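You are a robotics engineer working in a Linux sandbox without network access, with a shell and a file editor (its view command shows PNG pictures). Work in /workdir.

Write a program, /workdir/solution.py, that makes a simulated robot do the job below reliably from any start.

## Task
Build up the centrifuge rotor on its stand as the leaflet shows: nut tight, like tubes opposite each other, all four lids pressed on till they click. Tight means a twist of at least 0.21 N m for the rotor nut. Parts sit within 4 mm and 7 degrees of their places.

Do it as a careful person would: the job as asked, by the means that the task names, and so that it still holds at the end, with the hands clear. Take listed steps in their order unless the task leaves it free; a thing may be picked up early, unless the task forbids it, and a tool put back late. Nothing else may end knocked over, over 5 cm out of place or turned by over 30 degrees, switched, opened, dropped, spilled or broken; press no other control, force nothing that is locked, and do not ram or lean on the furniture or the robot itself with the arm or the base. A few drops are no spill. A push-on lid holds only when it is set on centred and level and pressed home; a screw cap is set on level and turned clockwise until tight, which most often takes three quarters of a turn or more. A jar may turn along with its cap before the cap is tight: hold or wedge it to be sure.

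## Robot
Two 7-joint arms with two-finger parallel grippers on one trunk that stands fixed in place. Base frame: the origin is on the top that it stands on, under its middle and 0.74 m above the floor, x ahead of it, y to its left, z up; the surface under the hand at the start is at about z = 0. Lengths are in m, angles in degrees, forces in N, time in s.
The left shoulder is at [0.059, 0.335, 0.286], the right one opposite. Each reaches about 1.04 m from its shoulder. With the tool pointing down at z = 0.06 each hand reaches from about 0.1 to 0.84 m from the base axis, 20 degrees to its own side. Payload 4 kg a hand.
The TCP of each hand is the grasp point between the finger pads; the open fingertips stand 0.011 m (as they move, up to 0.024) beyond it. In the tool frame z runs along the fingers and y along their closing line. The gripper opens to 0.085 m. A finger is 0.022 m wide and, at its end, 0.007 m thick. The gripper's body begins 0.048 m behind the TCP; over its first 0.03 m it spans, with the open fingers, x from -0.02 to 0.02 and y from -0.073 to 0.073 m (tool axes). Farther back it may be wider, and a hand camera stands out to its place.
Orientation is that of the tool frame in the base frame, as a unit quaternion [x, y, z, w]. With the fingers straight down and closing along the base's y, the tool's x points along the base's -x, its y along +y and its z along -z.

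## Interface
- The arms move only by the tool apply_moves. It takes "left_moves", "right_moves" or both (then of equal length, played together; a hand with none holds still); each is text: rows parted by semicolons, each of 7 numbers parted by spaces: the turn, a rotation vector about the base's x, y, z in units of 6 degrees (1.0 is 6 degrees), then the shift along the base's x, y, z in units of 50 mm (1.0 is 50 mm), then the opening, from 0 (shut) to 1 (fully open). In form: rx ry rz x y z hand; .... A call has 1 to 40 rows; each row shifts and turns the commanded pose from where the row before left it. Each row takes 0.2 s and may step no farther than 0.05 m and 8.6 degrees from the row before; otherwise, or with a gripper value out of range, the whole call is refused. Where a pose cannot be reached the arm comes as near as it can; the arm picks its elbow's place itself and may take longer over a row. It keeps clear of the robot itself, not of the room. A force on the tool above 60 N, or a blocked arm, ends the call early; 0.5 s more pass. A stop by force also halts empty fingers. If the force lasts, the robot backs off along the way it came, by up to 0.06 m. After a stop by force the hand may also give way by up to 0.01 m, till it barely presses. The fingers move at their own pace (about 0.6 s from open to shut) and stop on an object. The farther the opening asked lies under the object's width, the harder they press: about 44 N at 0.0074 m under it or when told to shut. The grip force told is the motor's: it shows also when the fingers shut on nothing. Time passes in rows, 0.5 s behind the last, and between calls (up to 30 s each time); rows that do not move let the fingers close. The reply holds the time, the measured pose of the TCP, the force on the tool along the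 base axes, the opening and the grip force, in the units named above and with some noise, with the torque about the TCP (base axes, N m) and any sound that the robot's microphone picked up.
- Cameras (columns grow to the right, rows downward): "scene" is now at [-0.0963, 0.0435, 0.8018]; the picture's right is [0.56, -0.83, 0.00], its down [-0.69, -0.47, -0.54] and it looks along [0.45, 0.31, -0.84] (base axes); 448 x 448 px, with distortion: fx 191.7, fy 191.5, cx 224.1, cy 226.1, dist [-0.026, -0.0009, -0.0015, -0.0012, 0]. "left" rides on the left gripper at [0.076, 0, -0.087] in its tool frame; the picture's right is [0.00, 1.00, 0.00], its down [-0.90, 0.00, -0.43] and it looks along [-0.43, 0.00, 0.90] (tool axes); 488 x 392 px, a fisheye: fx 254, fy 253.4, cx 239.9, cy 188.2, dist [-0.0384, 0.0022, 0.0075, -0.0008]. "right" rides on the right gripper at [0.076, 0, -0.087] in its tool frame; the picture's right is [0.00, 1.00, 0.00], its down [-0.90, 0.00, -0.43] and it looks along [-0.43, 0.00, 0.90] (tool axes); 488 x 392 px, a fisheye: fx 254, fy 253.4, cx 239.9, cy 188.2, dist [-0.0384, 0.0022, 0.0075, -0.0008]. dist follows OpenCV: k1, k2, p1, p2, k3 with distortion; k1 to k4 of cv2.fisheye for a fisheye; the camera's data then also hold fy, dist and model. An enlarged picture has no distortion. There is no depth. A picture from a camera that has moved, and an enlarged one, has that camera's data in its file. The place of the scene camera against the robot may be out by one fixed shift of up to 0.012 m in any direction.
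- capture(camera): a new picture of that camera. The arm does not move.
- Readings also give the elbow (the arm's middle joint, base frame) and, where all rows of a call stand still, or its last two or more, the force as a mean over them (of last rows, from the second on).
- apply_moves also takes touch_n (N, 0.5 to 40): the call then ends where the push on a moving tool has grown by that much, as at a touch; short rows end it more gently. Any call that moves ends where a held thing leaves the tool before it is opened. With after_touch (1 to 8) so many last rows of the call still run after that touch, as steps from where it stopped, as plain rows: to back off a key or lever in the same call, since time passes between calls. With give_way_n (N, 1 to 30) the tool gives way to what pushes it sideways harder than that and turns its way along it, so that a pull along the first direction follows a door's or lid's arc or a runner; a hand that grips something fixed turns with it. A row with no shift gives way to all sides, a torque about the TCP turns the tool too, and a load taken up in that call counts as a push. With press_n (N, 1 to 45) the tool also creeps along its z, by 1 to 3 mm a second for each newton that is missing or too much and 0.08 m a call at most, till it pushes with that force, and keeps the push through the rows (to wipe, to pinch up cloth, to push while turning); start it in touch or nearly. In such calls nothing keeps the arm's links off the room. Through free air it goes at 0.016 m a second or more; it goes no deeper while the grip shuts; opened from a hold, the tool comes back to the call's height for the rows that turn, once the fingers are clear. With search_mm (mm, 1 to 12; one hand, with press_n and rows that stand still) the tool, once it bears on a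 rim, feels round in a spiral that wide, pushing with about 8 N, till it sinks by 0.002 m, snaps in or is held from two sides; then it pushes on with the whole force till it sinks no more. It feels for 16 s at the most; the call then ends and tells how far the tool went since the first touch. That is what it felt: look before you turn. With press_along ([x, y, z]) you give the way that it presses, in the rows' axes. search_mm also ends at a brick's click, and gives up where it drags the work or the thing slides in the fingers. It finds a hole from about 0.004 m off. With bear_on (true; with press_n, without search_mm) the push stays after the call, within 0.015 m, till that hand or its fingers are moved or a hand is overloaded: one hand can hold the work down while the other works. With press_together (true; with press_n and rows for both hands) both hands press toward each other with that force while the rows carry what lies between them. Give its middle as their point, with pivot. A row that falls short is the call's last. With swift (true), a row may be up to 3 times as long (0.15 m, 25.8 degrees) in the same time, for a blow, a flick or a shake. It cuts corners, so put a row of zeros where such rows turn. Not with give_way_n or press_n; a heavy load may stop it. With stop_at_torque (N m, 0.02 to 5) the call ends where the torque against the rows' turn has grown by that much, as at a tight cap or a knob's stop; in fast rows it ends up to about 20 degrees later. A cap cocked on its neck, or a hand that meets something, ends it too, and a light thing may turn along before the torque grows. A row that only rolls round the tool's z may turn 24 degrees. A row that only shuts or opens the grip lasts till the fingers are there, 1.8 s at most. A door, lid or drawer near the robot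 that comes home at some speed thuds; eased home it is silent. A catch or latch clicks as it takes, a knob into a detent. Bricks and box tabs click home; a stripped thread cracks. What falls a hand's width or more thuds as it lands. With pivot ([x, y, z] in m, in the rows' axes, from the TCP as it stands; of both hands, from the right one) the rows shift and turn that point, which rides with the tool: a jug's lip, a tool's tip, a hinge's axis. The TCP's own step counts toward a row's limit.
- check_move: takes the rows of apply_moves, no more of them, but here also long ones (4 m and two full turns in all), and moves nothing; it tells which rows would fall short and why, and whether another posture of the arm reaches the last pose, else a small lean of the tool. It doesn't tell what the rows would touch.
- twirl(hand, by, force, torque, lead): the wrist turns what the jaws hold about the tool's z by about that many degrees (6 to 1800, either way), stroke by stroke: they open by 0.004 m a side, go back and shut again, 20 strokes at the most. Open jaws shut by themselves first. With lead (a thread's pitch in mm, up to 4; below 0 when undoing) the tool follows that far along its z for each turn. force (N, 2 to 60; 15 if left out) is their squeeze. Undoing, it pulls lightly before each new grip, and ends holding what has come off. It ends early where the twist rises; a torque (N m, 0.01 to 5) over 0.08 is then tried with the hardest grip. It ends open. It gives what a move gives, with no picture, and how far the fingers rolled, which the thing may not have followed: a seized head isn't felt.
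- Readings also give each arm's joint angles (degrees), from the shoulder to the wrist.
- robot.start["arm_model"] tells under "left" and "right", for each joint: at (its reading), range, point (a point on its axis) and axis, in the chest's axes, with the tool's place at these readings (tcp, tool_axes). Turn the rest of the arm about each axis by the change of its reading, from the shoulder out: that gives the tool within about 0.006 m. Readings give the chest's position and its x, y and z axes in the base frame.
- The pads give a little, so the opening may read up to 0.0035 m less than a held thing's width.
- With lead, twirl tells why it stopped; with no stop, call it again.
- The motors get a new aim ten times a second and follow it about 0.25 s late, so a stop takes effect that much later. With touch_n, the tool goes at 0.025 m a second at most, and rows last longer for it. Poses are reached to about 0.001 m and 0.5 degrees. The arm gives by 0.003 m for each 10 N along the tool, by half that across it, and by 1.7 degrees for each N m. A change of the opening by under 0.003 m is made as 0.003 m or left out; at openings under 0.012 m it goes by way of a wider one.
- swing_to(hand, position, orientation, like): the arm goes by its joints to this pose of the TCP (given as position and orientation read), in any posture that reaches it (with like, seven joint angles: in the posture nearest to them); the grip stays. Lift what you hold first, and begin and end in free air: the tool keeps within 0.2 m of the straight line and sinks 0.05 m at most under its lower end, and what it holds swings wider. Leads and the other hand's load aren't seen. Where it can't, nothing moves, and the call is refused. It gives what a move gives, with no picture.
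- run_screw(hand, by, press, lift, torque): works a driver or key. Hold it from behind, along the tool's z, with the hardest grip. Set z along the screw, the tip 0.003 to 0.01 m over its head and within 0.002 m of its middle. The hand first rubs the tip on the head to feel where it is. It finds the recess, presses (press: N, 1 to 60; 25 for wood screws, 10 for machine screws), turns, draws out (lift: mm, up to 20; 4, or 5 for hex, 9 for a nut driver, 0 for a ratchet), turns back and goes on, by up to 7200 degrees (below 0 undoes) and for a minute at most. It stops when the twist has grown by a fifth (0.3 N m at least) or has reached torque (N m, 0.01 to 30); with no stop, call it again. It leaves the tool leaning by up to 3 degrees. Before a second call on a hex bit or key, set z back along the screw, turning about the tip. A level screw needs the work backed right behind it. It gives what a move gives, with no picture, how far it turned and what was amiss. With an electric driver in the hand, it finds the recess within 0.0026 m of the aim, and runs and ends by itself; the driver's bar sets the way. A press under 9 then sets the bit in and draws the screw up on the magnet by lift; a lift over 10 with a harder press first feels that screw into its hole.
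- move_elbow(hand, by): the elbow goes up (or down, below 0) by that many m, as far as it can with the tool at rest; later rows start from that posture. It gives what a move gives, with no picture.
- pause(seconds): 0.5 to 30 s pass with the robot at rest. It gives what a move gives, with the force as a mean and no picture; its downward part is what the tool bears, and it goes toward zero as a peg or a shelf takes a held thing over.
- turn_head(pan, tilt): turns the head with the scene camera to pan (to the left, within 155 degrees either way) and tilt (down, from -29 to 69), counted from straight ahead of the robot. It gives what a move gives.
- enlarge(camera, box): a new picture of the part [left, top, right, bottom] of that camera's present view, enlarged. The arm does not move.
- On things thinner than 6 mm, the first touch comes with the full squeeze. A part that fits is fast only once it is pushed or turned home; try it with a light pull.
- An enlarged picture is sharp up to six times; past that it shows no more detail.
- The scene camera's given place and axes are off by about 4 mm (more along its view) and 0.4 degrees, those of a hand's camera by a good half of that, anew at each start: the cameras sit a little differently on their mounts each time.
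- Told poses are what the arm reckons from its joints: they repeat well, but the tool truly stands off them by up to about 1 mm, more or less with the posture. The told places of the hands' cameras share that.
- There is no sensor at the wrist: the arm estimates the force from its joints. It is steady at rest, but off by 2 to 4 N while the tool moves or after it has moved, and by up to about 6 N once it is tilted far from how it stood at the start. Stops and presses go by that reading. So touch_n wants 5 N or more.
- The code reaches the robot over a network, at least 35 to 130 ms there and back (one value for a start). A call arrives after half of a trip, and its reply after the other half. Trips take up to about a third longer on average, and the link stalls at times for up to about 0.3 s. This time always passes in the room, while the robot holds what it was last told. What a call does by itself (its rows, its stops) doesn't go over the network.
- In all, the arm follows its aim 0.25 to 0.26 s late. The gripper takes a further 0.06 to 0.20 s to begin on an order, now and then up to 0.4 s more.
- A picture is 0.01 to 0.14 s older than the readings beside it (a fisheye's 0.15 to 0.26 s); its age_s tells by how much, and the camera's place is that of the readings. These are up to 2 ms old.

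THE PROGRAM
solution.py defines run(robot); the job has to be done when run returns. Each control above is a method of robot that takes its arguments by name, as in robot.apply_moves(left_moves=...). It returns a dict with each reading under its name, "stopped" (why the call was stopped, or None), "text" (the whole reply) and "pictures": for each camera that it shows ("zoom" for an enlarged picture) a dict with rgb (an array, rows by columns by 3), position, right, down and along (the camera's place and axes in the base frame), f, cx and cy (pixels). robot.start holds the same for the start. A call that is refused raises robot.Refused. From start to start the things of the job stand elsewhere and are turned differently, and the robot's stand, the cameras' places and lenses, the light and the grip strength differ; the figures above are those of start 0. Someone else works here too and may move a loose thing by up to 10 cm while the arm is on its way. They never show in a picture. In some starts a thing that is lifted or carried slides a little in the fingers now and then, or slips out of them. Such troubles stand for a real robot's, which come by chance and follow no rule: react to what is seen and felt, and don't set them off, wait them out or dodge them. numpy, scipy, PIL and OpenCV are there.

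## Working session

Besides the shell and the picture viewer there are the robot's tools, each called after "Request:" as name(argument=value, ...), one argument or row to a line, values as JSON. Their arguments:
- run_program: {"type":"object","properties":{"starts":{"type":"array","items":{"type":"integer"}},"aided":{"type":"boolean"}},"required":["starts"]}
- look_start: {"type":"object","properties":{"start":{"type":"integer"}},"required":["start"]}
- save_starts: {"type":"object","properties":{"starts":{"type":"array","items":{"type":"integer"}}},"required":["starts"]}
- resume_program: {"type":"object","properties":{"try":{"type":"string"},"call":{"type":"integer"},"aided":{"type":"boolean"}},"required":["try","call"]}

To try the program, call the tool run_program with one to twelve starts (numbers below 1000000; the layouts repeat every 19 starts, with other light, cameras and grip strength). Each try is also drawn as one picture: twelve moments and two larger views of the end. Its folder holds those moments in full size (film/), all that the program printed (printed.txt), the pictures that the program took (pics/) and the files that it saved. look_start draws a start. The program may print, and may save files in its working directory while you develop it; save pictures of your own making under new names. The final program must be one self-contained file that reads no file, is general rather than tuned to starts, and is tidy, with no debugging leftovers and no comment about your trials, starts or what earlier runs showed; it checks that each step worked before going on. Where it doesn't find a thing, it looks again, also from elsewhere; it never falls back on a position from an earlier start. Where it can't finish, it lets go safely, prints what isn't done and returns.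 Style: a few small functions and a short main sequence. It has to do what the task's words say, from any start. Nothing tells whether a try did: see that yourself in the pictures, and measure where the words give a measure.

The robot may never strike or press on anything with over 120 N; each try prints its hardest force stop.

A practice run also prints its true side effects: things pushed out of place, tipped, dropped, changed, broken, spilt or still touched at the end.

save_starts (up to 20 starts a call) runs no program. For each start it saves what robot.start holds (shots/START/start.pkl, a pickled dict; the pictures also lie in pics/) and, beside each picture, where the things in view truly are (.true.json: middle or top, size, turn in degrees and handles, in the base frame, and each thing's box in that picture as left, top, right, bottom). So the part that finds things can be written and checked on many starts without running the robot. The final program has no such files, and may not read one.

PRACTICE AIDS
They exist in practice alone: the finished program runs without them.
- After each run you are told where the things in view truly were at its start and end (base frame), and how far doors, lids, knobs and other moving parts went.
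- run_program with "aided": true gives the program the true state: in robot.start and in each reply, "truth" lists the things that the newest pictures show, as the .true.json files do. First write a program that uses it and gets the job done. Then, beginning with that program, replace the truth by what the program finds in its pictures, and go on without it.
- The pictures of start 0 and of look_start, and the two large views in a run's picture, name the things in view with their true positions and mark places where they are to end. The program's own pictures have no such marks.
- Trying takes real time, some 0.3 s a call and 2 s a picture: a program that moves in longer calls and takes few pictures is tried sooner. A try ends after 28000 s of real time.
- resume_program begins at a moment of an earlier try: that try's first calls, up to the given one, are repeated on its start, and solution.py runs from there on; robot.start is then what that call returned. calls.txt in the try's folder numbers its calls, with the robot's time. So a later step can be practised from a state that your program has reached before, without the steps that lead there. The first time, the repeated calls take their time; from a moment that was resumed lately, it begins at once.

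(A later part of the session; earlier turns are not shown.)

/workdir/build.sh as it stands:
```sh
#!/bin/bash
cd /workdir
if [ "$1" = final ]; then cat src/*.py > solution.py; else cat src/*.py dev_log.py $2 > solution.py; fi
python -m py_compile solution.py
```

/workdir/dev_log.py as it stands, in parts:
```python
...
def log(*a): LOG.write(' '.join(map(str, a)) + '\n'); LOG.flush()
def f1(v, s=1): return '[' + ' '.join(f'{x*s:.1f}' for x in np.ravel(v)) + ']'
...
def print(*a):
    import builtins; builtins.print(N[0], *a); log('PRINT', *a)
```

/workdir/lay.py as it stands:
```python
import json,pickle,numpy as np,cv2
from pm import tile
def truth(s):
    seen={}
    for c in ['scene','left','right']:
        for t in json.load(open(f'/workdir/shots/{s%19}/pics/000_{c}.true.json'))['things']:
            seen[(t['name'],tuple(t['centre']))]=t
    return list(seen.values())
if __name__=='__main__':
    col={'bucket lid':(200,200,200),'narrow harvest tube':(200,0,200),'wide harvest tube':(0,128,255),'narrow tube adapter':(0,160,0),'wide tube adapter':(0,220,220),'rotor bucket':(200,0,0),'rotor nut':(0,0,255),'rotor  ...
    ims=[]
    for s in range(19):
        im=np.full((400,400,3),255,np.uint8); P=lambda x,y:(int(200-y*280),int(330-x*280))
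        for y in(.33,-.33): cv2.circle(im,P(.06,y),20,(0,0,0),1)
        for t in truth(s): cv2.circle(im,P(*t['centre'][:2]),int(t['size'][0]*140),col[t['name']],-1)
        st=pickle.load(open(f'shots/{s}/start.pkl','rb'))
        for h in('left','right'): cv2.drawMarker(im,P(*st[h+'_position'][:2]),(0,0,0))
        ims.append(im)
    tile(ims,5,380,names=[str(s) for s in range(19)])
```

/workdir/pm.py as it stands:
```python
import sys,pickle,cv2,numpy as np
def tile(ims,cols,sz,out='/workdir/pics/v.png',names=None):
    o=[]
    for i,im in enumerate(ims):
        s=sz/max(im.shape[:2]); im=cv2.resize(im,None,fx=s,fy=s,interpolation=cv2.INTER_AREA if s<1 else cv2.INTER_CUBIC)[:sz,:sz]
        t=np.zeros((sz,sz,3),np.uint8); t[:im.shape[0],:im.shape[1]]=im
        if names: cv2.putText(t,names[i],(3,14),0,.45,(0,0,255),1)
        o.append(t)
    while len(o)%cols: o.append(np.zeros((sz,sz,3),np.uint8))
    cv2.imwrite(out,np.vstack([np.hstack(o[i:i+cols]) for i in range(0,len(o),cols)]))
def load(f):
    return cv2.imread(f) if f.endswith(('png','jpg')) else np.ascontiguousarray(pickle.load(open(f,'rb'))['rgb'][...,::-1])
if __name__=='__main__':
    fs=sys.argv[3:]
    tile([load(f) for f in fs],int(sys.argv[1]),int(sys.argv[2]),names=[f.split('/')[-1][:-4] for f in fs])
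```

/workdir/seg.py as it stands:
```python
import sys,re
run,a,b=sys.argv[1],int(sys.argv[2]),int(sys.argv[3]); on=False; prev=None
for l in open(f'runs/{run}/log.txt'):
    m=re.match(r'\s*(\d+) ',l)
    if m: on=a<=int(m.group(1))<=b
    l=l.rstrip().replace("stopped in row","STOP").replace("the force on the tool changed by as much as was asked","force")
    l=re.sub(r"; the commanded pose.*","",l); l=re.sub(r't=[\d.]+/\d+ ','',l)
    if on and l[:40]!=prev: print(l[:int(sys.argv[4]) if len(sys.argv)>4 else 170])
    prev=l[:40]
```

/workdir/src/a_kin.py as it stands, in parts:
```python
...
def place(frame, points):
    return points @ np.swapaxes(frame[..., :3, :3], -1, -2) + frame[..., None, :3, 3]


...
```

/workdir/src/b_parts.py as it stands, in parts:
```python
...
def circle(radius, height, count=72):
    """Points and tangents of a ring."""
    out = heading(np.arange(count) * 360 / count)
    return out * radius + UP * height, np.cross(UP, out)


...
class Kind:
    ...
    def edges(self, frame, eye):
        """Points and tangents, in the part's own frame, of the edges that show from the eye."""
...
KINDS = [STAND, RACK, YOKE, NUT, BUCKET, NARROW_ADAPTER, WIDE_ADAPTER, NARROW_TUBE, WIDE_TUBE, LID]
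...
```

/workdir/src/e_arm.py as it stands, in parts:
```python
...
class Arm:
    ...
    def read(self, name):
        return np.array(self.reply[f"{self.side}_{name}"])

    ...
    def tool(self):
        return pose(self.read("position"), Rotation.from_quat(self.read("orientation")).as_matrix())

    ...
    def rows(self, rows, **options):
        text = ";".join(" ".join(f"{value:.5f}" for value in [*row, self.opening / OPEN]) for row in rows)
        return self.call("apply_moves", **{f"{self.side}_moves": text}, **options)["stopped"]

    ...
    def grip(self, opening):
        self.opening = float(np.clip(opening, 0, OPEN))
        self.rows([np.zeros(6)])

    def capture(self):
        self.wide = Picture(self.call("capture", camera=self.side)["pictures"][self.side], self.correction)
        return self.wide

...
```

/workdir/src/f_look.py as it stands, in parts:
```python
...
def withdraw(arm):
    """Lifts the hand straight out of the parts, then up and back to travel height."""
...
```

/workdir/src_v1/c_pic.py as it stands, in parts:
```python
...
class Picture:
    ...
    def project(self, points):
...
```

```bash
cd /workdir; python seg.py 025_start61 148 172; grep -n "EXAMINE\|  ->\|PLAN" runs/025_start61/log.txt | sed -n 6,40p | cut -c1-170;  python seg.py 025_start61 256 268; echo ......; python seg.py 025_start63 205 310
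```

```text
148 apply  p=[362.9 538.0 309.9] F=[-1.0 -1.5 -2.9] w=85.3
149 swing  p=[368.6 511.9 310.1] F=[0.0 0.8 -0.8] w=85.3 q=[31, 10, 58, 101, 6, 72, -87]
150 apply  p=[358.6 533.4 217.2] F=[1.3 -0.8 -0.4] w=85.3
   152 fit bucket score 0.62 foot [358.0 536.5 0.0] d=[-0.5 -0.1 0.0][0.0 0.0 0.0] truth-fit [-0.0 -0.5 0.0] tilt 0
153 apply  p=[359.5 533.8 115.5] F=[0.1 0.0 -0.1] w=66.4
154 apply {'touch_n': 8} p=[359.3 533.4 78.3] F=[-1.1 -0.2 -0.3] w=66.4
   155 fit bucket score 0.51 foot [358.0 536.2 0.1] d=[0.2 -0.2 0.1][0.0 0.0 0.0] truth-fit [0.0 -0.2 -0.1] tilt 0
156 apply  p=[359.4 533.4 78.4] F=[-0.7 0.1 -0.3] w=54.0
157 apply  p=[358.9 534.0 211.7] F=[-2.1 0.9 -1.9] w=42.4  ['STOP 6 (left hand): the held thing left the tool
PRINT Looking again: the bucket has slipped out
158 apply  p=[358.4 533.9 310.2] F=[-0.9 0.3 -2.0] w=42.4
159 apply  p=[358.5 533.8 310.3] F=[-0.9 0.4 -2.0] w=85.3
160 swing  p=[153.8 150.1 336.2] F=[1.4 -0.3 -1.8] w=85.3 q=[79, -18, -4, 117, 14, 79, -86]
163 swing  p=[375.0 150.2 336.3] F=[-0.9 0.6 1.2] w=85.3 q=[40, -1, 3, 104, 10, 65, -40]
166 swing  p=[594.7 149.8 336.1] F=[-1.4 1.1 -0.7] w=85.3 q=[22, 25, 2, 71, 5, 70, -22]
169 swing  p=[757.1 150.1 323.3] F=[-1.0 0.0 -1.1] w=85.3 q=[18, 42, 1, 48, 7, 67, -19]
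172 swing  p=[785.5 450.6 330.5] F=[-0.7 0.4 0.0] w=85.3 q=[-11, 50, -1, 28, -3, 82, 11]
133:PLAN bucket direct at [358.5 536.2 40.0] tilt 0 yaw 112 pitch 15 roll 0
155:EXAMINE [365.0 444.0 0.0] ['bucket']
160:  -> ('bucket', '[374.2 441.5 26.8]', 'tilt', 90, 'yaw', -34, 0.43) 55
161:PLAN bucket direct at [300.0 384.0 40.0] tilt 0 yaw 160 pitch 25 roll 0
165:PLAN bucket direct at [298.0 381.8 40.0] tilt 0 yaw 122 pitch 15 roll 0
193:PLAN bucket direct at [170.0 204.0 40.0] tilt 0 yaw 160 pitch 25 roll 0
197:PLAN bucket direct at [169.0 205.4 40.0] tilt 0 yaw 94 pitch 25 roll 0
225:PLAN none [('bucket', '[374.2 441.5 26.8]', 90)]
226:PLAN bucket move at [374.2 441.5 26.8] tilt 90 yaw -35 pitch -5 roll 3
230:PLAN bucket move at [373.7 441.7 26.8] tilt 90 yaw -35 pitch -5 roll 4
250:EXAMINE [367.5 444.0 0.0] ['bucket']
255:  -> ('bucket', '[374.2 441.5 26.0]', 'tilt', 90, 'yaw', -34, 0.42) 61
256:PLAN none [('bucket', '[374.2 441.5 26.0]', 90)]
257:PLAN bucket move at [374.2 441.5 26.0] tilt 90 yaw -35 pitch -5 roll 3
261:PLAN bucket move at [373.7 441.6 26.0] tilt 90 yaw -35 pitch -5 roll 3
281:EXAMINE [370.0 444.0 0.0] ['bucket']
286:  -> ('bucket', '[374.2 441.5 26.5]', 'tilt', 90, 'yaw', -35, 0.43) 57
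287:PLAN none [('bucket', '[374.2 441.5 26.5]', 90)]
288:PLAN bucket move at [374.2 441.5 26.5] tilt 90 yaw -35 pitch -5 roll 4
292:PLAN bucket move at [373.8 441.5 26.5] tilt 90 yaw -36 pitch -10 roll 5
312:EXAMINE [370.0 444.0 0.0] ['bucket']
317:  -> ('bucket', '[374.1 441.7 26.4]', 'tilt', 90, 'yaw', -35, 0.43) 53
318:PLAN none [('bucket', '[374.1 441.7 26.4]', 90)]
319:PLAN bucket move at [374.1 441.7 26.4] tilt 90 yaw -34 pitch -5 roll -7
323:PLAN bucket move at [373.8 441.5 26.4] tilt 90 yaw -35 pitch 0 roll 2
343:EXAMINE [370.0 444.0 0.0] ['bucket']
348:  -> ('bucket', '[374.3 441.6 26.3]', 'tilt', 90, 'yaw', -34, 0.43) 50
349:PLAN none [('bucket', '[374.3 441.6 26.3]', 90)]
350:PLAN bucket move at [374.3 441.6 26.3] tilt 90 yaw -34 pitch -5 roll -6
354:PLAN bucket move at [373.8 441.7 26.3] tilt 90 yaw -34 pitch -10 roll -7
374:EXAMINE [370.0 444.0 0.0] ['bucket']
379:  -> ('bucket', '[374.2 441.6 26.2]', 'tilt', 90, 'yaw', -35, 0.43) 47
380:PLAN none [('bucket', '[374.2 441.6 26.2]', 90)]
381:PLAN bucket move at [374.2 441.6 26.2] tilt 90 yaw -35 pitch -5 roll 3
385:PLAN bucket move at [373.9 441.9 26.2] tilt 90 yaw -35 pitch -5 roll 3
256 swing  p=[420.3 420.0 309.7] F=[1.0 0.0 -1.5] w=85.3 q=[-12, 13, 1, 91, 1, 81, 48]
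257 apply  p=[407.3 419.7 177.4] F=[-0.2 -1.4 -1.4] w=85.3
   258 fit bucket held score 0.29 foot [340.8 464.5 26.5] d=[-0.5 0.2 0.0][-0.4 0.3 -0.2] truth-fit [0.3 -0.7 0.2] tilt 90
PLAN bucket move at [373.7 441.7 26.8] tilt 90 yaw -35 pitch -5 roll 4
259 apply  p=[407.0 419.4 310.8] F=[0.2 0.9 -2.6] w=85.3
260 swing  p=[420.9 421.6 309.9] F=[-1.2 1.0 -0.9] w=85.3 q=[-13, 14, 1, 90, 1, 82, 49]
261 apply  p=[406.9 419.6 176.9] F=[1.0 -0.4 -1.2] w=85.3
   263 fit bucket held score 0.29 foot [341.1 464.4 26.5] d=[0.2 -0.1 0.0][0.0 -0.0 -0.1] truth-fit [0.1 -0.6 0.2] tilt 90
264 apply  p=[406.8 419.5 103.8] F=[-0.5 0.0 -1.1] w=66.4
265 apply {'touch_n': 8} p=[407.5 419.8 69.0] F=[-0.2 1.6 -1.3] w=66.4  ["STOP 2 (left hand): force
PRINT Looking again: the hand fell short (STOP 2 (left hand): force
266 apply  p=[407.5 419.7 209.1] F=[0.2 1.3 -3.2] w=66.4
267 apply  p=[418.1 421.2 310.2] F=[-1.4 0.5 -3.2] w=66.4
268 apply  p=[418.1 421.2 310.0] F=[-1.3 0.6 -3.1] w=85.3
......
205 apply  p=[853.3 -78.1 231.8] F=[-0.3 0.9 -0.7] w=85.1
   206 fit bucket score 0.56 foot [857.8 -75.4 0.0] d=[0.3 -1.4 0.0][0.0 0.0 -69.5] truth-fit [1.2 0.4 0.0] tilt 0
PLAN bucket direct at [857.8 -75.4 40.0] tilt 0 yaw 20 pitch 30 roll 0
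207 apply  p=[852.0 -78.5 298.9] F=[2.1 2.3 -1.1] w=85.1
208 apply  p=[849.5 -78.6 310.9] F=[0.4 0.7 -0.7] w=85.1
209 swing  p=[815.5 -90.8 310.4] F=[0.4 -0.3 1.0] w=85.1 q=[17, 51, 0, 34, -2, 65, 4]
210 apply  p=[852.9 -77.0 230.3] F=[-0.9 1.4 0.4] w=85.1
   212 fit bucket score 0.62 foot [857.8 -75.1 0.0] d=[-0.2 0.1 0.0][0.0 0.0 0.0] truth-fit [1.2 0.1 0.0] tilt 0
213 apply  p=[853.6 -77.3 129.7] F=[-0.3 -0.6 0.4] w=66.3
214 apply {'touch_n': 8} p=[852.4 -77.0 90.9] F=[0.6 -0.2 1.0] w=66.3
   215 fit bucket score 0.61 foot [857.9 -74.7 -0.4] d=[-0.4 0.2 -0.4][0.0 0.0 0.0] truth-fit [1.1 -0.3 0.4] tilt 0
216 apply  p=[853.1 -76.8 94.5] F=[2.2 -0.8 2.0] w=49.6
217 apply  p=[622.2 -105.3 261.4] F=[1.1 1.4 -2.5] w=49.6
218 apply  p=[452.1 -110.3 264.6] F=[1.3 1.2 -0.5] w=49.6
   219 fit yoke score 0.49 foot [453.8 -124.5 61.0] d=[-0.0 -0.4 0.0][0.0 0.0 -0.0] truth-fit [0.2 0.5 0.0] tilt 0
   220 fit bucket held score 0.52 foot [453.2 -118.5 169.0] d=[-2.6 0.3 -1.1][0.1 0.2 46.7] truth-fit [0.8 0.2 1.0] tilt 0
   220 fit bucket held score 0.48 foot [453.3 -117.6 164.8] d=[-2.9 0.1 -5.3][-0.0 -0.7 5.9] truth-fit [0.6 -0.0 5.2] tilt 0
221 apply  p=[472.6 -194.8 265.3] F=[0.1 2.6 -1.5] w=49.6
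222 apply {'touch_n': 10} p=[472.8 -196.0 182.3] F=[1.3 1.6 0.2] w=49.6
   223 fit bucket held score 0.54 foot [467.6 -201.4 86.8] d=[-0.3 0.3 0.1][0.0 0.2 -2.7] truth-fit [1.3 -0.4 0.2] tilt 0
224 apply {'touch_n': 10} p=[472.3 -194.5 175.2] F=[1.4 1.1 0.4] w=49.6
225 apply {'touch_n': 10} p=[472.1 -195.9 107.0] F=[-0.5 0.8 6.3] w=49.6
226 apply  p=[472.1 -195.9 107.0] F=[0.7 1.1 2.0] w=65.9
227 apply  p=[472.2 -196.2 244.2] F=[0.8 0.5 -1.1] w=65.9
228 apply  p=[489.3 -169.0 309.9] F=[0.7 0.8 1.0] w=65.9
229 swing  p=[467.4 -201.4 310.5] F=[1.7 1.5 -0.1] w=65.9 q=[44, 18, 37, 87, -11, 78, -146]
230 apply  p=[519.9 -216.4 219.1] F=[0.0 1.1 1.2] w=85.1
232 apply  p=[461.3 -148.1 220.4] F=[2.9 0.0 0.3] w=85.1
   233 fit bucket 2v score 0.48 foot [467.3 -201.8 10.4] d=[0.5 0.4 -2.6][0.0 0.0 -44.6] truth-fit [0.7 -0.2 1.6] tilt 0
234 apply  p=[461.3 -148.1 220.4] F=[2.9 0.0 0.4] w=0.0
235 apply  p=[467.1 -201.1 129.5] F=[0.1 1.2 1.4] w=0.0
236 apply {'touch_n': 6} p=[467.7 -201.1 99.1] F=[0.9 -0.9 0.6] w=0.0
237 apply  p=[467.5 -202.3 96.1] F=[1.4 -1.2 -0.2] w=0.0
238 apply  p=[467.7 -202.2 92.9] F=[1.5 -0.4 0.1] w=0.0
239 apply  p=[466.4 -201.6 90.0] F=[2.3 -0.6 0.0] w=0.0
240 apply  p=[468.0 -201.8 87.5] F=[1.8 -0.1 0.2] w=0.0
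241 apply  p=[466.8 -201.7 83.6] F=[1.5 0.4 0.2] w=0.0
242 apply  p=[467.5 -202.0 80.9] F=[1.6 0.1 -0.1] w=0.0
243 apply  p=[467.9 -201.9 78.2] F=[0.4 0.6 1.3] w=0.0
244 apply  p=[466.7 -201.6 75.0] F=[0.9 1.6 1.0] w=0.0
245 apply  p=[467.8 -202.0 72.7] F=[0.7 1.4 3.1] w=0.0
246 apply  p=[467.8 -201.8 72.6] F=[-0.1 0.8 10.7] w=0.0
247 apply  p=[467.9 -201.7 72.6] F=[0.7 -0.6 13.6] w=0.0
248 apply  p=[468.3 -201.2 72.8] F=[1.3 -1.4 19.3] w=0.0
249 apply  p=[468.7 -201.1 72.7] F=[0.9 -0.2 25.6] w=0.0
250 apply  p=[468.7 -202.2 98.9] F=[1.6 0.9 -2.0] w=0.0
251 apply  p=[468.6 -202.1 129.1] F=[-0.7 0.8 -1.7] w=0.0
252 apply  p=[468.7 -202.7 269.1] F=[1.6 1.1 -2.4] w=0.0
253 apply  p=[468.1 -201.9 309.9] F=[1.3 -0.2 -0.5] w=0.0
254 swing  p=[467.4 -201.6 310.1] F=[2.0 -0.5 -1.9] w=0.0 q=[18, 17, 0, 86, 0, 78, -108]
255 apply  p=[512.5 -170.4 219.7] F=[0.2 0.6 1.5] w=84.7
257 apply  p=[422.6 -171.6 220.5] F=[1.7 1.0 -0.5] w=84.7
   258 fit bucket 2v score 0.53 foot [467.7 -201.6 11.6] d=[-0.0 0.3 -1.4][0.0 0.0 -44.7] truth-fit [1.3 -0.4 0.4] tilt 0
PRINT Looking again: the bucket is not home
259 apply  p=[422.1 -171.9 310.3] F=[1.2 1.8 -0.4] w=84.7
260 swing  p=[467.9 -201.3 310.3] F=[0.9 1.3 1.5] w=84.7 q=[19, 16, 2, 86, -1, 77, -106]
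261 apply  p=[512.1 -171.0 218.7] F=[0.6 -0.5 -0.9] w=84.7
263 apply  p=[422.2 -171.9 221.3] F=[2.2 2.4 0.5] w=84.7
   264 fit bucket 2v score 0.51 foot [467.5 -201.7 12.6] d=[0.2 0.4 -0.4][0.0 0.0 -44.0] truth-fit [1.5 -0.3 -0.6] tilt 0
265 apply  p=[422.4 -172.0 220.8] F=[2.2 2.4 0.3] w=0.0
266 apply  p=[467.9 -201.3 131.8] F=[-0.2 0.8 -1.3] w=0.0
267 apply {'touch_n': 6} p=[466.9 -201.7 101.5] F=[1.4 -0.2 0.5] w=0.0
268 apply  p=[467.6 -201.6 98.3] F=[1.6 0.9 0.6] w=0.0
269 apply  p=[467.5 -201.4 95.3] F=[0.3 0.5 0.8] w=0.0
270 apply  p=[467.5 -201.7 92.5] F=[0.8 0.0 0.5] w=0.0
271 apply  p=[467.3 -201.7 89.5] F=[0.0 0.1 1.2] w=0.0
272 apply  p=[467.9 -201.5 86.4] F=[0.3 0.4 0.1] w=0.0
273 apply  p=[467.6 -202.8 83.5] F=[-0.3 0.9 -0.7] w=0.0
274 apply  p=[467.1 -201.5 80.0] F=[0.0 2.7 0.0] w=0.0
275 apply  p=[467.4 -201.5 77.0] F=[-0.4 1.5 0.1] w=0.0
276 apply  p=[467.7 -201.2 74.6] F=[0.2 0.4 0.4] w=0.0
277 apply  p=[467.9 -201.8 72.9] F=[0.6 1.7 3.8] w=0.0
278 apply  p=[468.4 -201.6 72.6] F=[0.3 1.3 8.4] w=0.0
279 apply  p=[468.4 -201.6 72.6] F=[-0.3 0.1 13.6] w=0.0
280 apply  p=[468.4 -201.5 72.6] F=[0.9 -0.7 19.3] w=0.0
281 apply  p=[466.7 -201.1 101.7] F=[1.3 0.4 -0.3] w=0.0
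282 apply  p=[466.9 -200.9 131.6] F=[0.9 1.6 0.6] w=0.0
283 apply  p=[466.2 -201.5 271.2] F=[1.3 1.1 -0.5] w=0.0
284 apply  p=[467.2 -200.6 310.2] F=[0.0 2.4 -1.1] w=0.0
285 swing  p=[467.4 -200.9 309.9] F=[1.3 1.1 0.7] w=0.0 q=[17, 17, 0, 86, 0, 77, -78]
286 apply  p=[492.2 -153.6 220.0] F=[-0.4 1.3 -0.2] w=84.7
288 apply  p=[413.5 -197.8 220.0] F=[1.9 2.2 0.2] w=84.7
   289 fit bucket 2v score 0.52 foot [467.6 -201.5 12.1] d=[0.1 0.2 -0.9][0.0 0.0 -44.5] truth-fit [1.4 -0.5 -0.1] tilt 0
PRINT Looking again: the bucket is not home
290 apply  p=[413.2 -197.9 310.4] F=[1.6 0.8 -0.1] w=84.7
291 swing  p=[468.1 -201.1 309.3] F=[1.2 -0.6 -0.7] w=84.7 q=[18, 17, 0, 86, 0, 77, -77]
292 apply  p=[491.3 -152.9 220.2] F=[0.5 1.7 -0.5] w=84.7
294 apply  p=[413.5 -197.8 219.8] F=[2.9 0.8 1.3] w=84.7
   295 fit bucket 2v score 0.53 foot [467.4 -201.4 10.7] d=[0.3 0.1 -2.3][0.0 0.0 -44.7] truth-fit [1.6 -0.6 1.3] tilt 0
PLAN bucket direct at [467.4 -201.4 50.7] tilt 0 yaw 166 pitch 10 roll 0
296 apply  p=[413.6 -197.5 311.1] F=[1.5 1.7 -1.2] w=84.7
297 swing  p=[482.8 -205.5 309.9] F=[2.6 1.7 0.6] w=84.7 q=[-4, 28, -30, 74, 7, 90, 142]
298 apply  p=[469.3 -201.8 228.3] F=[1.7 0.5 0.1] w=84.7
   299 fit bucket score 0.59 foot [467.7 -201.2 10.7] d=[-0.2 -0.4 0.0][0.0 0.0 0.9] truth-fit [1.3 -0.8 1.3] tilt 0
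PLAN bucket direct at [467.7 -201.2 50.7] tilt 0 yaw -54 pitch 15 roll 0
300 apply  p=[469.4 -202.0 309.7] F=[3.4 1.5 -1.7] w=84.7
301 swing  p=[453.3 -182.1 310.1] F=[2.4 -0.2 2.3] w=84.7 q=[33, 14, 2, 92, 16, 74, -89]
302 apply  p=[466.8 -199.3 229.2] F=[1.0 0.7 1.1] w=84.7
   303 fit bucket score 0.53 foot [466.9 -201.4 10.7] d=[0.5 0.6 0.0][0.0 0.0 -1.2] truth-fit [2.1 -0.6 1.3] tilt 0
304 apply  p=[465.0 -199.1 125.2] F=[-1.2 -0.4 3.5] w=65.9
305 apply {'touch_n': 8} p=[465.7 -198.8 96.3] F=[-0.2 0.0 2.7] w=66.3  ["STOP 3 (right hand): force
PRINT Looking again: the hand fell short (STOP 3 (right hand): force
306 apply  p=[465.3 -199.1 236.0] F=[2.5 -0.1 2.0] w=65.9
307 apply  p=[455.1 -182.5 309.8] F=[0.4 0.2 1.0] w=65.9
308 swing  p=[467.8 -201.4 309.7] F=[0.7 1.7 0.5] w=65.9 q=[18, 17, 0, 86, 0, 77, -77]
309 apply  p=[491.3 -152.8 220.2] F=[1.1 -0.2 0.0] w=84.7
```

```bash
cd /workdir; cat > st1.py <<'E'
import re,glob,sys,numpy as np,collections
pat=re.compile(r'\s*(\d+) fit (.+?) (2v |held |)score ([\d.]+) foot \[(.*?)\] d=\[(.*?)\]\[(.*?)\](?: truth-fit \[(.*?)\] tilt (\d+))?')
D=collections.defaultdict(list)
for f in sum((sorted(glob.glob(f'runs/{r}_*/log.txt')) for r in sys.argv[1:]),[]):
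    last=None
    for l in open(f):
        m=pat.match(l)
        if not m or not m.group(8): continue
        n,k,mode,sc=int(m.group(1)),m.group(2),m.group(3),float(m.group(4)); v=lambda i:np.array(m.group(i).split(),float)
        second=(n==last); last=n
        if not mode: mode='seat' if v(5)[2]>10 or k=='stand' else 'table'
        D[k,mode.strip()+('2' if second else '')].append((f.split('/')[1],n,sc,v(6),v(7),v(8),int(m.group(9))))
for key in sorted(D):
    r=D[key]; e=np.array([x[5] for x in r]); sc=np.array([x[2] for x in r]); rot=np.array([x[4] for x in r])
    print(f'{key[0]:15s}{key[1]:6s} n={len(r):3d} score min {sc.min():.2f} med {np.median(sc):.2f} | xy rms {np.sqrt((e[:,:2]**2).sum(1).mean()):.2f} max {np.hypot(*e[:,:2].T).max():.1f} | z mean {e[:,2].mean():.2f} sd {e[:,2].std():.2f} max {abs(e[:,2]).max():.1f} | rot y sd {rot[:,1].std():.1f} z sd {np.percentile(abs(rot[:,2]),68):.1f} true tilt>1: {sum(x[6]>1 for x in r)}')
print()
for key in sorted(D):
    if key[1]=='held':
        for x in D[key]:
            if x[6]>1 or abs(x[4][1])>1.2 or abs(x[3]).max()>2: print(key[0],*x)
E
python st1.py 024 025
```

```text
bucket         2v     n= 52 score min 0.46 med 0.53 | xy rms 1.07 max 2.4 | z mean -0.09 sd 0.79 max 2.0 | rot y sd 0.0 z sd 0.8 true tilt>1: 0
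bucket         2v2    n= 14 score min 0.46 med 0.51 | xy rms 1.26 max 1.8 | z mean 0.46 sd 0.67 max 1.5 | rot y sd 0.1 z sd 44.6 true tilt>1: 0
bucket         held   n= 97 score min 0.24 med 0.50 | xy rms 0.84 max 2.0 | z mean 0.31 sd 0.38 max 1.1 | rot y sd 0.2 z sd 0.4 true tilt>1: 15
bucket         held2  n= 82 score min 0.43 med 0.50 | xy rms 0.87 max 2.0 | z mean 0.38 sd 0.99 max 7.1 | rot y sd 0.2 z sd 0.5 true tilt>1: 0
bucket         seat   n= 64 score min 0.32 med 0.59 | xy rms 1.07 max 2.3 | z mean 0.05 sd 0.23 max 1.3 | rot y sd 0.0 z sd 0.0 true tilt>1: 0
bucket         table  n=174 score min 0.46 med 0.56 | xy rms 1.53 max 5.0 | z mean -0.02 sd 0.86 max 3.3 | rot y sd 0.0 z sd 0.4 true tilt>1: 0
lid            2v     n= 14 score min 0.34 med 0.44 | xy rms 0.85 max 2.1 | z mean -0.40 sd 0.49 max 1.5 | rot y sd 0.0 z sd 0.0 true tilt>1: 0
lid            2v2    n=  1 score min 0.34 med 0.34 | xy rms 0.67 max 0.7 | z mean -1.40 sd 0.00 max 1.4 | rot y sd 0.0 z sd 0.0 true tilt>1: 0
lid            held   n= 14 score min 0.43 med 0.48 | xy rms 0.67 max 1.1 | z mean 0.04 sd 0.59 max 1.0 | rot y sd 0.2 z sd 0.0 true tilt>1: 0
lid            held2  n= 14 score min 0.44 med 0.48 | xy rms 0.68 max 1.1 | z mean 0.08 sd 0.58 max 1.0 | rot y sd 0.2 z sd 0.0 true tilt>1: 0
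lid            table  n= 14 score min 0.42 med 0.47 | xy rms 0.91 max 1.5 | z mean 0.04 sd 0.27 max 0.6 | rot y sd 0.0 z sd 0.0 true tilt>1: 0
narrow adapter 2v     n= 16 score min 0.40 med 0.57 | xy rms 0.99 max 2.2 | z mean -0.77 sd 0.66 max 1.9 | rot y sd 0.0 z sd 0.0 true tilt>1: 0
narrow adapter held   n= 32 score min 0.41 med 0.54 | xy rms 0.81 max 1.7 | z mean 0.24 sd 0.41 max 1.2 | rot y sd 0.2 z sd 0.0 true tilt>1: 0
narrow adapter held2  n= 32 score min 0.41 med 0.54 | xy rms 0.81 max 1.7 | z mean 0.25 sd 0.41 max 1.3 | rot y sd 0.2 z sd 0.0 true tilt>1: 0
narrow adapter seat   n= 14 score min 0.56 med 0.61 | xy rms 1.13 max 2.4 | z mean 0.00 sd 0.00 max 0.0 | rot y sd 0.0 z sd 0.0 true tilt>1: 0
narrow adapter table  n= 32 score min 0.49 med 0.59 | xy rms 0.84 max 1.5 | z mean 0.01 sd 0.21 max 0.5 | rot y sd 0.0 z sd 0.0 true tilt>1: 0
narrow tube    2v     n= 14 score min 0.38 med 0.42 | xy rms 0.92 max 1.9 | z mean -0.36 sd 0.58 max 1.3 | rot y sd 0.0 z sd 0.0 true tilt>1: 0
narrow tube    held   n= 28 score min 0.33 med 0.39 | xy rms 0.96 max 1.6 | z mean 0.15 sd 0.53 max 1.4 | rot y sd 0.5 z sd 0.0 true tilt>1: 0
narrow tube    held2  n= 28 score min 0.33 med 0.39 | xy rms 2.04 max 9.6 | z mean 0.04 sd 0.67 max 2.1 | rot y sd 1.6 z sd 0.0 true tilt>1: 0
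narrow tube    table  n= 28 score min 0.45 med 0.48 | xy rms 0.80 max 1.6 | z mean 0.46 sd 0.42 max 1.2 | rot y sd 0.0 z sd 0.0 true tilt>1: 0
nut            2v     n= 20 score min 0.39 med 0.45 | xy rms 0.81 max 1.7 | z mean -0.57 sd 0.82 max 2.2 | rot y sd 0.0 z sd 0.0 true tilt>1: 0
nut            held   n= 24 score min 0.40 med 0.48 | xy rms 0.82 max 1.5 | z mean -0.31 sd 0.35 max 1.0 | rot y sd 1.3 z sd 0.0 true tilt>1: 1
nut            held2  n= 24 score min 0.41 med 0.48 | xy rms 0.83 max 1.5 | z mean -0.26 sd 0.36 max 1.0 | rot y sd 1.3 z sd 0.0 true tilt>1: 1
nut            seat   n= 20 score min 0.46 med 0.53 | xy rms 0.81 max 1.6 | z mean -0.69 sd 0.48 max 1.5 | rot y sd 0.0 z sd 0.0 true tilt>1: 0
nut            table  n= 20 score min 0.43 med 0.52 | xy rms 0.88 max 2.0 | z mean -0.08 sd 0.21 max 0.7 | rot y sd 0.0 z sd 0.0 true tilt>1: 0
stand          seat   n= 10 score min 0.30 med 0.39 | xy rms 1.09 max 1.9 | z mean 0.00 sd 0.00 max 0.0 | rot y sd 0.0 z sd 0.0 true tilt>1: 0
wide adapter   2v     n= 16 score min 0.41 med 0.57 | xy rms 1.05 max 2.3 | z mean -0.79 sd 0.90 max 3.4 | rot y sd 0.0 z sd 0.0 true tilt>1: 0
wide adapter   2v2    n=  1 score min 0.42 med 0.42 | xy rms 2.28 max 2.3 | z mean -3.10 sd 0.00 max 3.1 | rot y sd 0.0 z sd 0.0 true tilt>1: 0
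wide adapter   held   n= 32 score min 0.49 med 0.55 | xy rms 0.87 max 1.9 | z mean 0.16 sd 0.43 max 0.9 | rot y sd 0.2 z sd 0.0 true tilt>1: 0
wide adapter   held2  n= 32 score min 0.49 med 0.55 | xy rms 0.88 max 1.9 | z mean 0.16 sd 0.42 max 0.9 | rot y sd 0.2 z sd 0.0 true tilt>1: 0
wide adapter   seat   n= 15 score min 0.52 med 0.59 | xy rms 1.50 max 3.1 | z mean 0.07 sd 0.25 max 1.0 | rot y sd 0.0 z sd 0.0 true tilt>1: 1
wide adapter   table  n= 50 score min 0.52 med 0.60 | xy rms 1.69 max 4.5 | z mean 0.87 sd 1.44 max 4.9 | rot y sd 0.0 z sd 0.0 true tilt>1: 0
wide tube      2v     n= 14 score min 0.37 med 0.43 | xy rms 0.86 max 1.5 | z mean -0.30 sd 0.79 max 1.6 | rot y sd 0.0 z sd 0.0 true tilt>1: 0
wide tube      held   n= 30 score min 0.35 med 0.46 | xy rms 1.55 max 4.2 | z mean 0.35 sd 0.68 max 2.1 | rot y sd 1.3 z sd 0.0 true tilt>1: 5
wide tube      held2  n= 30 score min 0.38 med 0.46 | xy rms 1.43 max 2.6 | z mean 0.42 sd 0.48 max 1.2 | rot y sd 1.5 z sd 0.0 true tilt>1: 5
wide tube      table  n= 28 score min 0.39 med 0.49 | xy rms 0.83 max 2.0 | z mean 0.84 sd 0.49 max 2.0 | rot y sd 0.0 z sd 0.0 true tilt>1: 0
yoke           2v     n= 10 score min 0.50 med 0.54 | xy rms 0.99 max 1.9 | z mean -0.25 sd 0.29 max 0.7 | rot y sd 0.0 z sd 0.6 true tilt>1: 0
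yoke           held   n= 20 score min 0.39 med 0.43 | xy rms 0.84 max 1.8 | z mean 0.53 sd 0.67 max 1.8 | rot y sd 0.6 z sd 0.4 true tilt>1: 0
yoke           held2  n= 20 score min 0.39 med 0.43 | xy rms 0.86 max 1.7 | z mean 0.72 sd 0.64 max 2.0 | rot y sd 0.7 z sd 0.4 true tilt>1: 0
yoke           seat   n= 53 score min 0.45 med 0.54 | xy rms 1.16 max 2.5 | z mean 0.00 sd 0.00 max 0.0 | rot y sd 0.0 z sd 0.1 true tilt>1: 0
yoke           table  n= 20 score min 0.36 med 0.49 | xy rms 0.96 max 1.8 | z mean 0.27 sd 0.32 max 0.9 | rot y sd 0.0 z sd 0.9 true tilt>1: 0

bucket 025_start61 258 0.29 [-0.5  0.2  0. ] [-0.4  0.3 -0.2] [ 0.3 -0.7  0.2] 90
bucket 025_start61 263 0.29 [ 0.2 -0.1  0. ] [ 0.  -0.  -0.1] [ 0.1 -0.6  0.2] 90
bucket 025_start61 307 0.27 [-0.4  0.1 -0. ] [-0.   0.  -0.5] [ 0.3 -0.6  1. ] 90
bucket 025_start61 312 0.26 [-0.1  0.1 -0. ] [-0. -0.  0.] [ 0.4 -0.7  1. ] 90
bucket 025_start61 356 0.28 [-0.4 -0.1  0. ] [-0.8  0.6 -0.3] [ 0.2 -0.5  0.5] 90
bucket 025_start61 360 0.29 [ 0.2  0.  -0. ] [ 0.4 -0.3 -0.1] [ 0.  -0.5  0.5] 90
bucket 025_start61 404 0.25 [-0.3 -0.2 -0. ] [ 0.4 -0.3 -0.3] [ 0.2 -0.5  0.6] 90
bucket 025_start61 408 0.25 [-0.2  0.3 -0. ] [ 0.4 -0.3  0.1] [ 0.5 -0.8  0.6] 90
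bucket 025_start61 452 0.25 [-0.5  0.1  0. ] [ 0.8 -0.6 -0.4] [ 0.2 -0.7  0.7] 90
bucket 025_start61 456 0.25 [ 0.1 -0.3 -0. ] [-0.   0.   0.1] [ 0.1 -0.4  0.7] 90
bucket 025_start61 500 0.28 [-0.3  0.4 -0. ] [-0.4  0.3 -0.1] [ 0.1 -0.9  0.8] 90
bucket 025_start61 504 0.27 [-0.4 -0.2  0. ] [ 0.  -0.  -0.1] [ 0.5 -0.7  0.8] 90
bucket 025_start61 548 0.29 [-0.6  0.5 -0. ] [-0.   0.  -0.1] [ 0.4 -1.   0.7] 90
bucket 025_start61 552 0.25 [ 0.2 -0.3 -0. ] [ 0.8 -0.6 -0.1] [ 0.2 -0.7  0.7] 90
bucket 025_start61 596 0.24 [-0.4  0.   0. ] [ 1.2 -0.9 -0.3] [ 0.2 -0.6  0.8] 90
bucket 025_start63 220 0.52 [-2.6  0.3 -1.1] [ 0.1  0.2 46.7] [0.8 0.2 1. ] 0
narrow tube 025_start58 381 0.37 [ 0.3 -0.  -2.6] [ 0.  -0.6 -0. ] [0.3 0.6 0.5] 1
nut 025_start57 92 0.5 [-0.7  0.1  1.4] [ 0.  -5.8 -0. ] [-0.6 -0.6 -0.2] 6
wide tube 024_start50 406 0.38 [-0.1  0.5 -3.3] [-0.  -1.9  0. ] [ 1.  -1.9  0.8] 1
wide tube 024_start50 409 0.39 [-0.8  0.4  0.5] [-0.  2.  0.] [ 1.6  0.2 -0.6] 2
wide tube 025_start57 444 0.43 [-0.9 -0.1  1.1] [-0.   2.5  0. ] [-1.9 -0.8  0.2] 2
wide tube 025_start58 456 0.49 [ 0.2  0.5 -0.1] [-0.  -4.3 -0. ] [ 0.8 -4.1  0.2] 0
wide tube 025_start58 459 0.47 [0.2 0.1 0.4] [0.  0.1 0. ] [ 0.4 -3.8  0.8] 5
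wide tube 025_start58 465 0.48 [-0.2 -0.2  0.2] [ 0.   2.7 -0. ] [ 0.7 -1.1 -0.4] 4
wide tube 025_start59 475 0.38 [-0.9  0.7  2.7] [ 0. -0. -0.] [-0.5  1.3 -2.1] 0
wide tube 025_start59 478 0.47 [ 0.3 -0.9 -0.5] [-0.  -2.8 -0. ] [ 0.9 -0.2  1.1] 2
yoke 025_start61 59 0.45 [-0.6 -0.6 -4.2] [0.  0.2 0.9] [-0.1  0.1  0.4] 1
yoke 025_start62 56 0.43 [ 0.2  0.6 -2. ] [-0.   1.6  0.4] [-0.3 -0.2  1.8] 0
yoke 025_start62 59 0.43 [-0.2  0.1  2. ] [ 0.  -1.3 -0.2] [-0.1 -0.4  0.8] 1
```

```bash
cd /workdir; cat dev.py; cat > vf.py <<'E'
from dev import *
from pm import tile
K={k.name:k for k in KINDS}
def rec(run,n):
    d=pickle.load(open(f'runs/{run}/f{n:04d}.pkl','rb')); out=[]
    for e in ([d['other']] if 'other' in d else [])+[d]:
        e=dict(e,rgb=cv2.imdecode(e['rgb'],1)); out.append(Picture(e,e['corr']))
    return d,out
def draw(p,kind,frames):
    s=2; im=cv2.resize(np.ascontiguousarray(p.rgb[...,::-1]),None,fx=s,fy=s,interpolation=cv2.INTER_CUBIC)
    for f,c in zip(frames,((0,255,0),(0,0,255),(255,0,255))):
        for q in p.project(place(f,kind.edges(f,p.eye)[0])): cv2.circle(im,tuple(((q+.5)*s).astype(int)),1,c,-1)
    return im
if __name__=='__main__':
    ims=[]
    for a in sys.argv[2:]:
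        run,n=a.split(':'); d,ps=rec(run,int(n))
        ims+=[draw(p,K[d['kind']],[d['frame'],d['result']]) for p in ps]
    c=min(len(ims),3); tile(ims,c,int(sys.argv[1]))
E
python vf.py 500 025_start58:456 025_start59:478 024_start50:406 025_start60:561 025_start63:220
```

```text
import glob,pickle,time,sys
exec(''.join(open(f).read() for f in sorted(glob.glob('/workdir/src/*.py'))))
from pm import tile
from lay import truth
def L(f,c=np.eye(4)): return Picture(pickle.load(open(f,'rb')),c)
NAMES={'bucket lid':LID,'narrow harvest tube':NARROW_TUBE,'wide harvest tube':WIDE_TUBE,'narrow tube adapter':NARROW_ADAPTER,'wide tube adapter':WIDE_ADAPTER,'rotor bucket':BUCKET,'rotor nut':NUT,'rotor stand':STAND,'rotor yoke':YOKE}
def true_parts(s): return [Part(NAMES[t['name']],pose([*t['centre'][:2],t['foot_top_z'][0]],turn('z',t['yaw']+(90. if 'rotor bucket'==t['name'] else 0.)))) for t in truth(s)]
def overlay(pic,pts,s=1,gamma=1):
    im=cv2.resize((255*(pic.rgb[...,::-1]/255)**gamma).astype(np.uint8),None,fx=s,fy=s,interpolation=cv2.INTER_CUBIC)
    for u in (pic.project(pts)+.5)*s-.5:
        if abs(u).max()<5000: cv2.circle(im,(int(round(u[0])),int(round(u[1]))),1 if s>1 else 0,(0,0,255),-1)
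    return im
def R(f):
    d=pickle.load(open(f,'rb')); d['rgb']=cv2.imdecode(d['rgb'],1); p=Picture(d,d['corr']); p.kind=next(k for k in KINDS if k.name==d['kind']); return p
def f1(v, s=1): return '[' + ' '.join(f'{x*s:.1f}' for x in np.ravel(v)) + ']'
def show(p,frame,s=1,kind=None): return overlay(p,place(frame,(kind or p.kind).edges(frame,p.eye)[0]),s)
```

View /workdir/pics/v.png

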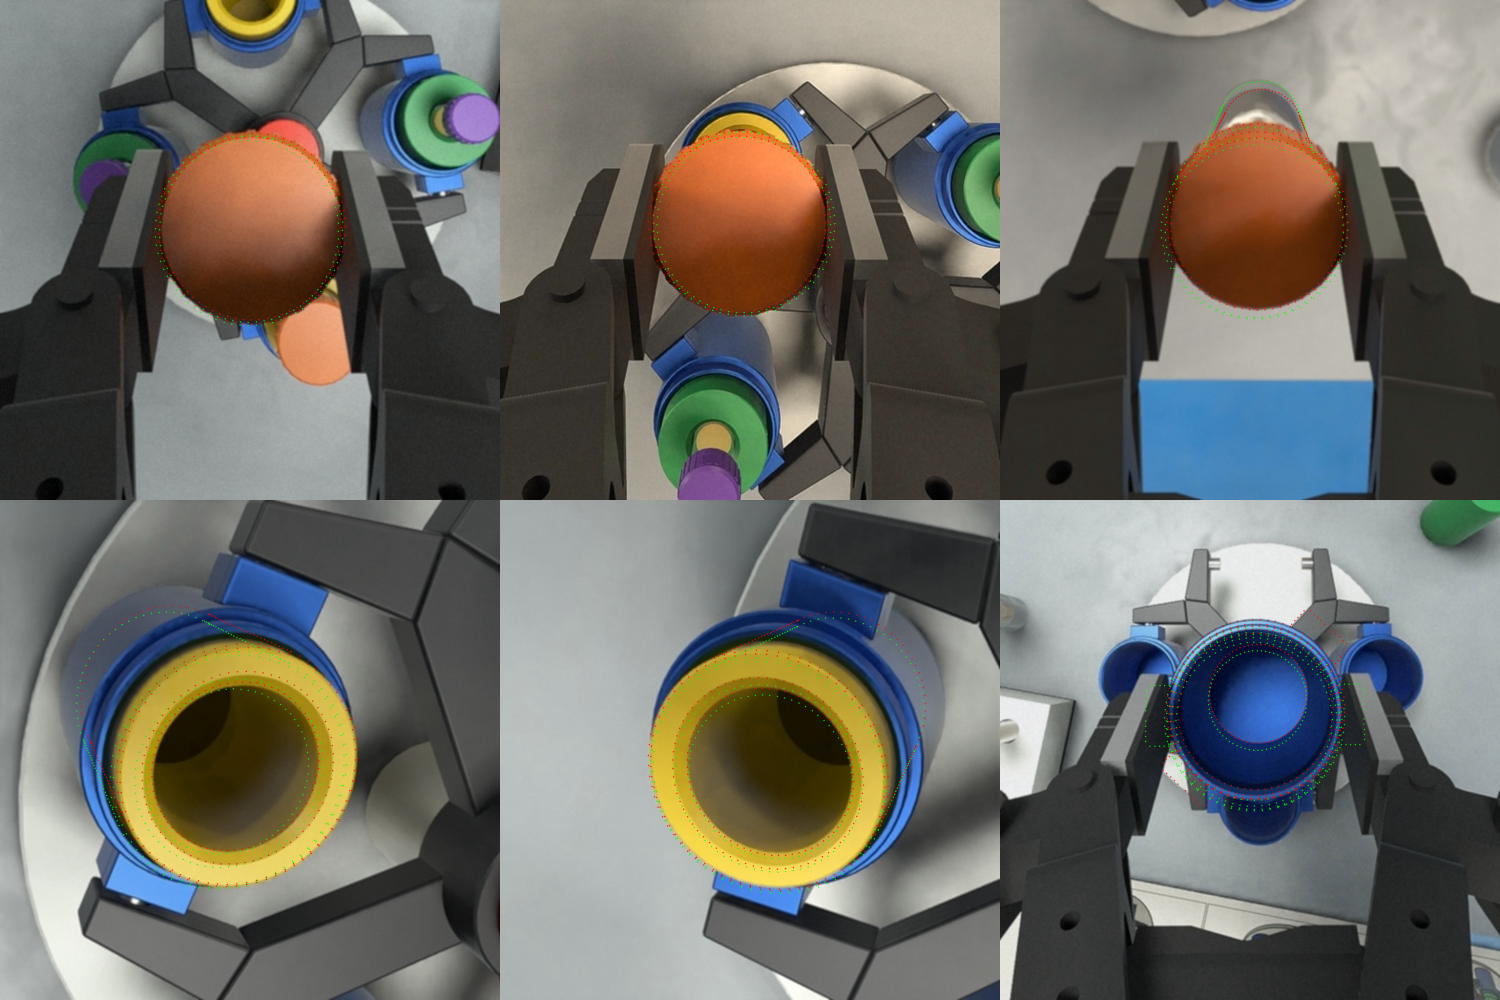

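```bash
cd /workdir; cat > x_search.py <<'E'

def run(robot):
    robot.start = {**robot.pause(seconds=0.5), **robot.capture(camera='left')}
    arm = Arm(robot, 'left'); w = float(arm.read('width')); arm.opening = round(w, 3) - 0.0115
    print(f1(arm.tool[:3, 3], 1e3))
    arm.rows([np.zeros(6)] * 3, press_n=10, search_mm=4, press_along=[0, 0, -1])
    print(arm.reply['text'])
    arm.rows([np.zeros(6)] * 3)
    print(f1(arm.tool[:3, 3], 1e3), arm.read('wrist_force'))
    arm.grip(w + .012); print(f1(arm.tool[:3, 3], 1e3)); withdraw(arm); arm.capture()
E
./build.sh dev x_search.py; sed -n 85,90p runs/025_start57/calls.txt | cut -c1-200;  sed -n 224,227p runs/025_start58/calls.txt | cut -c1-200
```

```text
85 183.4 s enlarge
86 185.2 s apply_moves
87 186.6 s apply_moves
88 188.6 s apply_moves
89 189.8 s apply_moves
90 191.8 s apply_moves
224 601.4 s apply_moves
225 604.3 s apply_moves
226 606.2 s apply_moves
227 607.4 s apply_moves
```

Request:
resume_program(
  try="025_start57",
  call=87,
  aided=true,
)

```text
start 57: the program ran to its end; ended at 200 s after 8 calls; force stops 0; side effects: none; picture: runs/026_start57/film.png
truly, at the start (base frame, m): rotor stand middle [0.587, 0.311, 0.056], turned -178.0 degrees; rotor yoke middle [0.838, 0.263, 0.017], turned -175.0 degrees; rotor bucket middle [0.416, 0.378, 0.04], turned 17.0 degrees; wide tube adapter middle [0.562, 0.469, 0.044], turned -102.0 degrees; wide harvest tube middle [0.429, 0.217, 0.063], turned 180.0 degrees; rotor bucket middle [0.476, 0.496, 0.04], turned 157.0 degrees; narrow tube adapter middle [0.99, 0.448, 0.044], turned 66.0 degrees; narrow harvest tube middle [0.429, 0.273, 0.063], turned 180.0 degrees; rotor bucket middle [0.226, 0.517, 0.04], turned 97.0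 degrees; wide tube adapter middle [0.748, 0.439, 0.044], turned -115.0 degrees; wide harvest tube middle [0.266, 0.324, 0.058], turned -169.0 degrees; rotor bucket middle [0.272, 0.175, 0.04], turned -150.0 degrees; narrow tube adapter middle [0.713, 0.568, 0.044], turned -13.0 degrees; narrow harvest tube middle [0.365, 0.273, 0.063], turned 180.0 degrees; rotor nut middle [0.337, 0.562, 0.009], turned -123.0 degrees; bucket lid middle [0.581, 0.548, 0.03], turned 4.0 degrees
truly, at the end (base frame, m): rotor stand middle [0.587, 0.311, 0.056], turned -178.0 degrees; rotor yoke middle [0.587, 0.31, 0.078], turned 162.0 degrees; rotor bucket middle [0.416, 0.378, 0.04], turned 17.0 degrees; wide tube adapter middle [0.562, 0.469, 0.044], turned -102.0 degrees; wide harvest tube middle [0.429, 0.217, 0.063], turned 180.0 degrees; rotor bucket middle [0.476, 0.496, 0.04], turned 157.0 degrees; narrow tube adapter middle [0.99, 0.448, 0.044], turned 66.0 degrees; narrow harvest tube middle [0.429, 0.273, 0.063], turned 180.0 degrees; rotor bucket middle [0.226, 0.517, 0.04], turned 97.0 degrees; wide tube adapter middle [0.748, 0.439, 0.044], turned -115.0 degrees; wide harvest tube middle [0.266, 0.324, 0.058], turned -169.0 degrees; rotor bucket middle [0.272, 0.175, 0.04], turned -150.0 degrees; narrow tube adapter middle [0.713, 0.568, 0.044], turned -13.0 degrees; narrow harvest tube middle [0.365, 0.273, 0.063], turned 180.0 degrees; rotor nut middle [0.587, 0.311, 0.113], turned -104.0 degrees; bucket lid middle [0.581, 0.548, 0.03], turned 4.0 degrees
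0 [587.9 311.3 134.4]
1 t: 195.1
left_position: [0.587, 0.3112, 0.1278]
left_orientation: [0.873, -0.486, 0.038, 0.021]
left_wrist_force: [0.8, 0.5, 2.7]
left_mean force: [-1.62, 0.83, 9.42]
left_torque: [-0.2, 0.13, -0.08]
left_width: 0.0307
left_grasp_force: 29.2
left_joint angles: [-1.4, 37.7, -1.4, 87.8, -4.3, 51.9, 61.1]
left_elbow: [0.3168, 0.342, 0.6189]
right_position: [0.3597, -0.4291, 0.4503]
right_orientation: [1.0, 0.001, 0.0, -0.002]
right_wrist_force: [0.5, 2.6, 0.0]
right_mean force: [0.35, 2.57, 0.1]
right_torque: [-0.43, 0.08, -0.16]
right_width: 0.0851
right_grasp_force: 0.0
right_joint angles: [-8.6, 0.6, 10.3, 79.7, -0.3, 99.8, 19.0]
right_elbow: [0.0652, -0.3359, 0.7071]
left joints allow a turn about the tool's z of: [160.0, -280.0]
the left tool went since the first touch: [-0.001, 0.0004, -0.0057]
chest position: [-0.0002, 0.0, 0.2857]
chest axes: [[1.0, 0.0, 0.0], [0.0, 1.0, 0.0], [0.0, 0.0, 1.0]]
head pan, tilt: [30.2, 52.4]
stopped in row 3 (left hand): it sank and bears again, or is held from two sides; the commanded pose is now the measured one
2 [587.0 311.2 127.8] [0.9 0.7 2. ]
3 [587.0 311.2 127.7]
```

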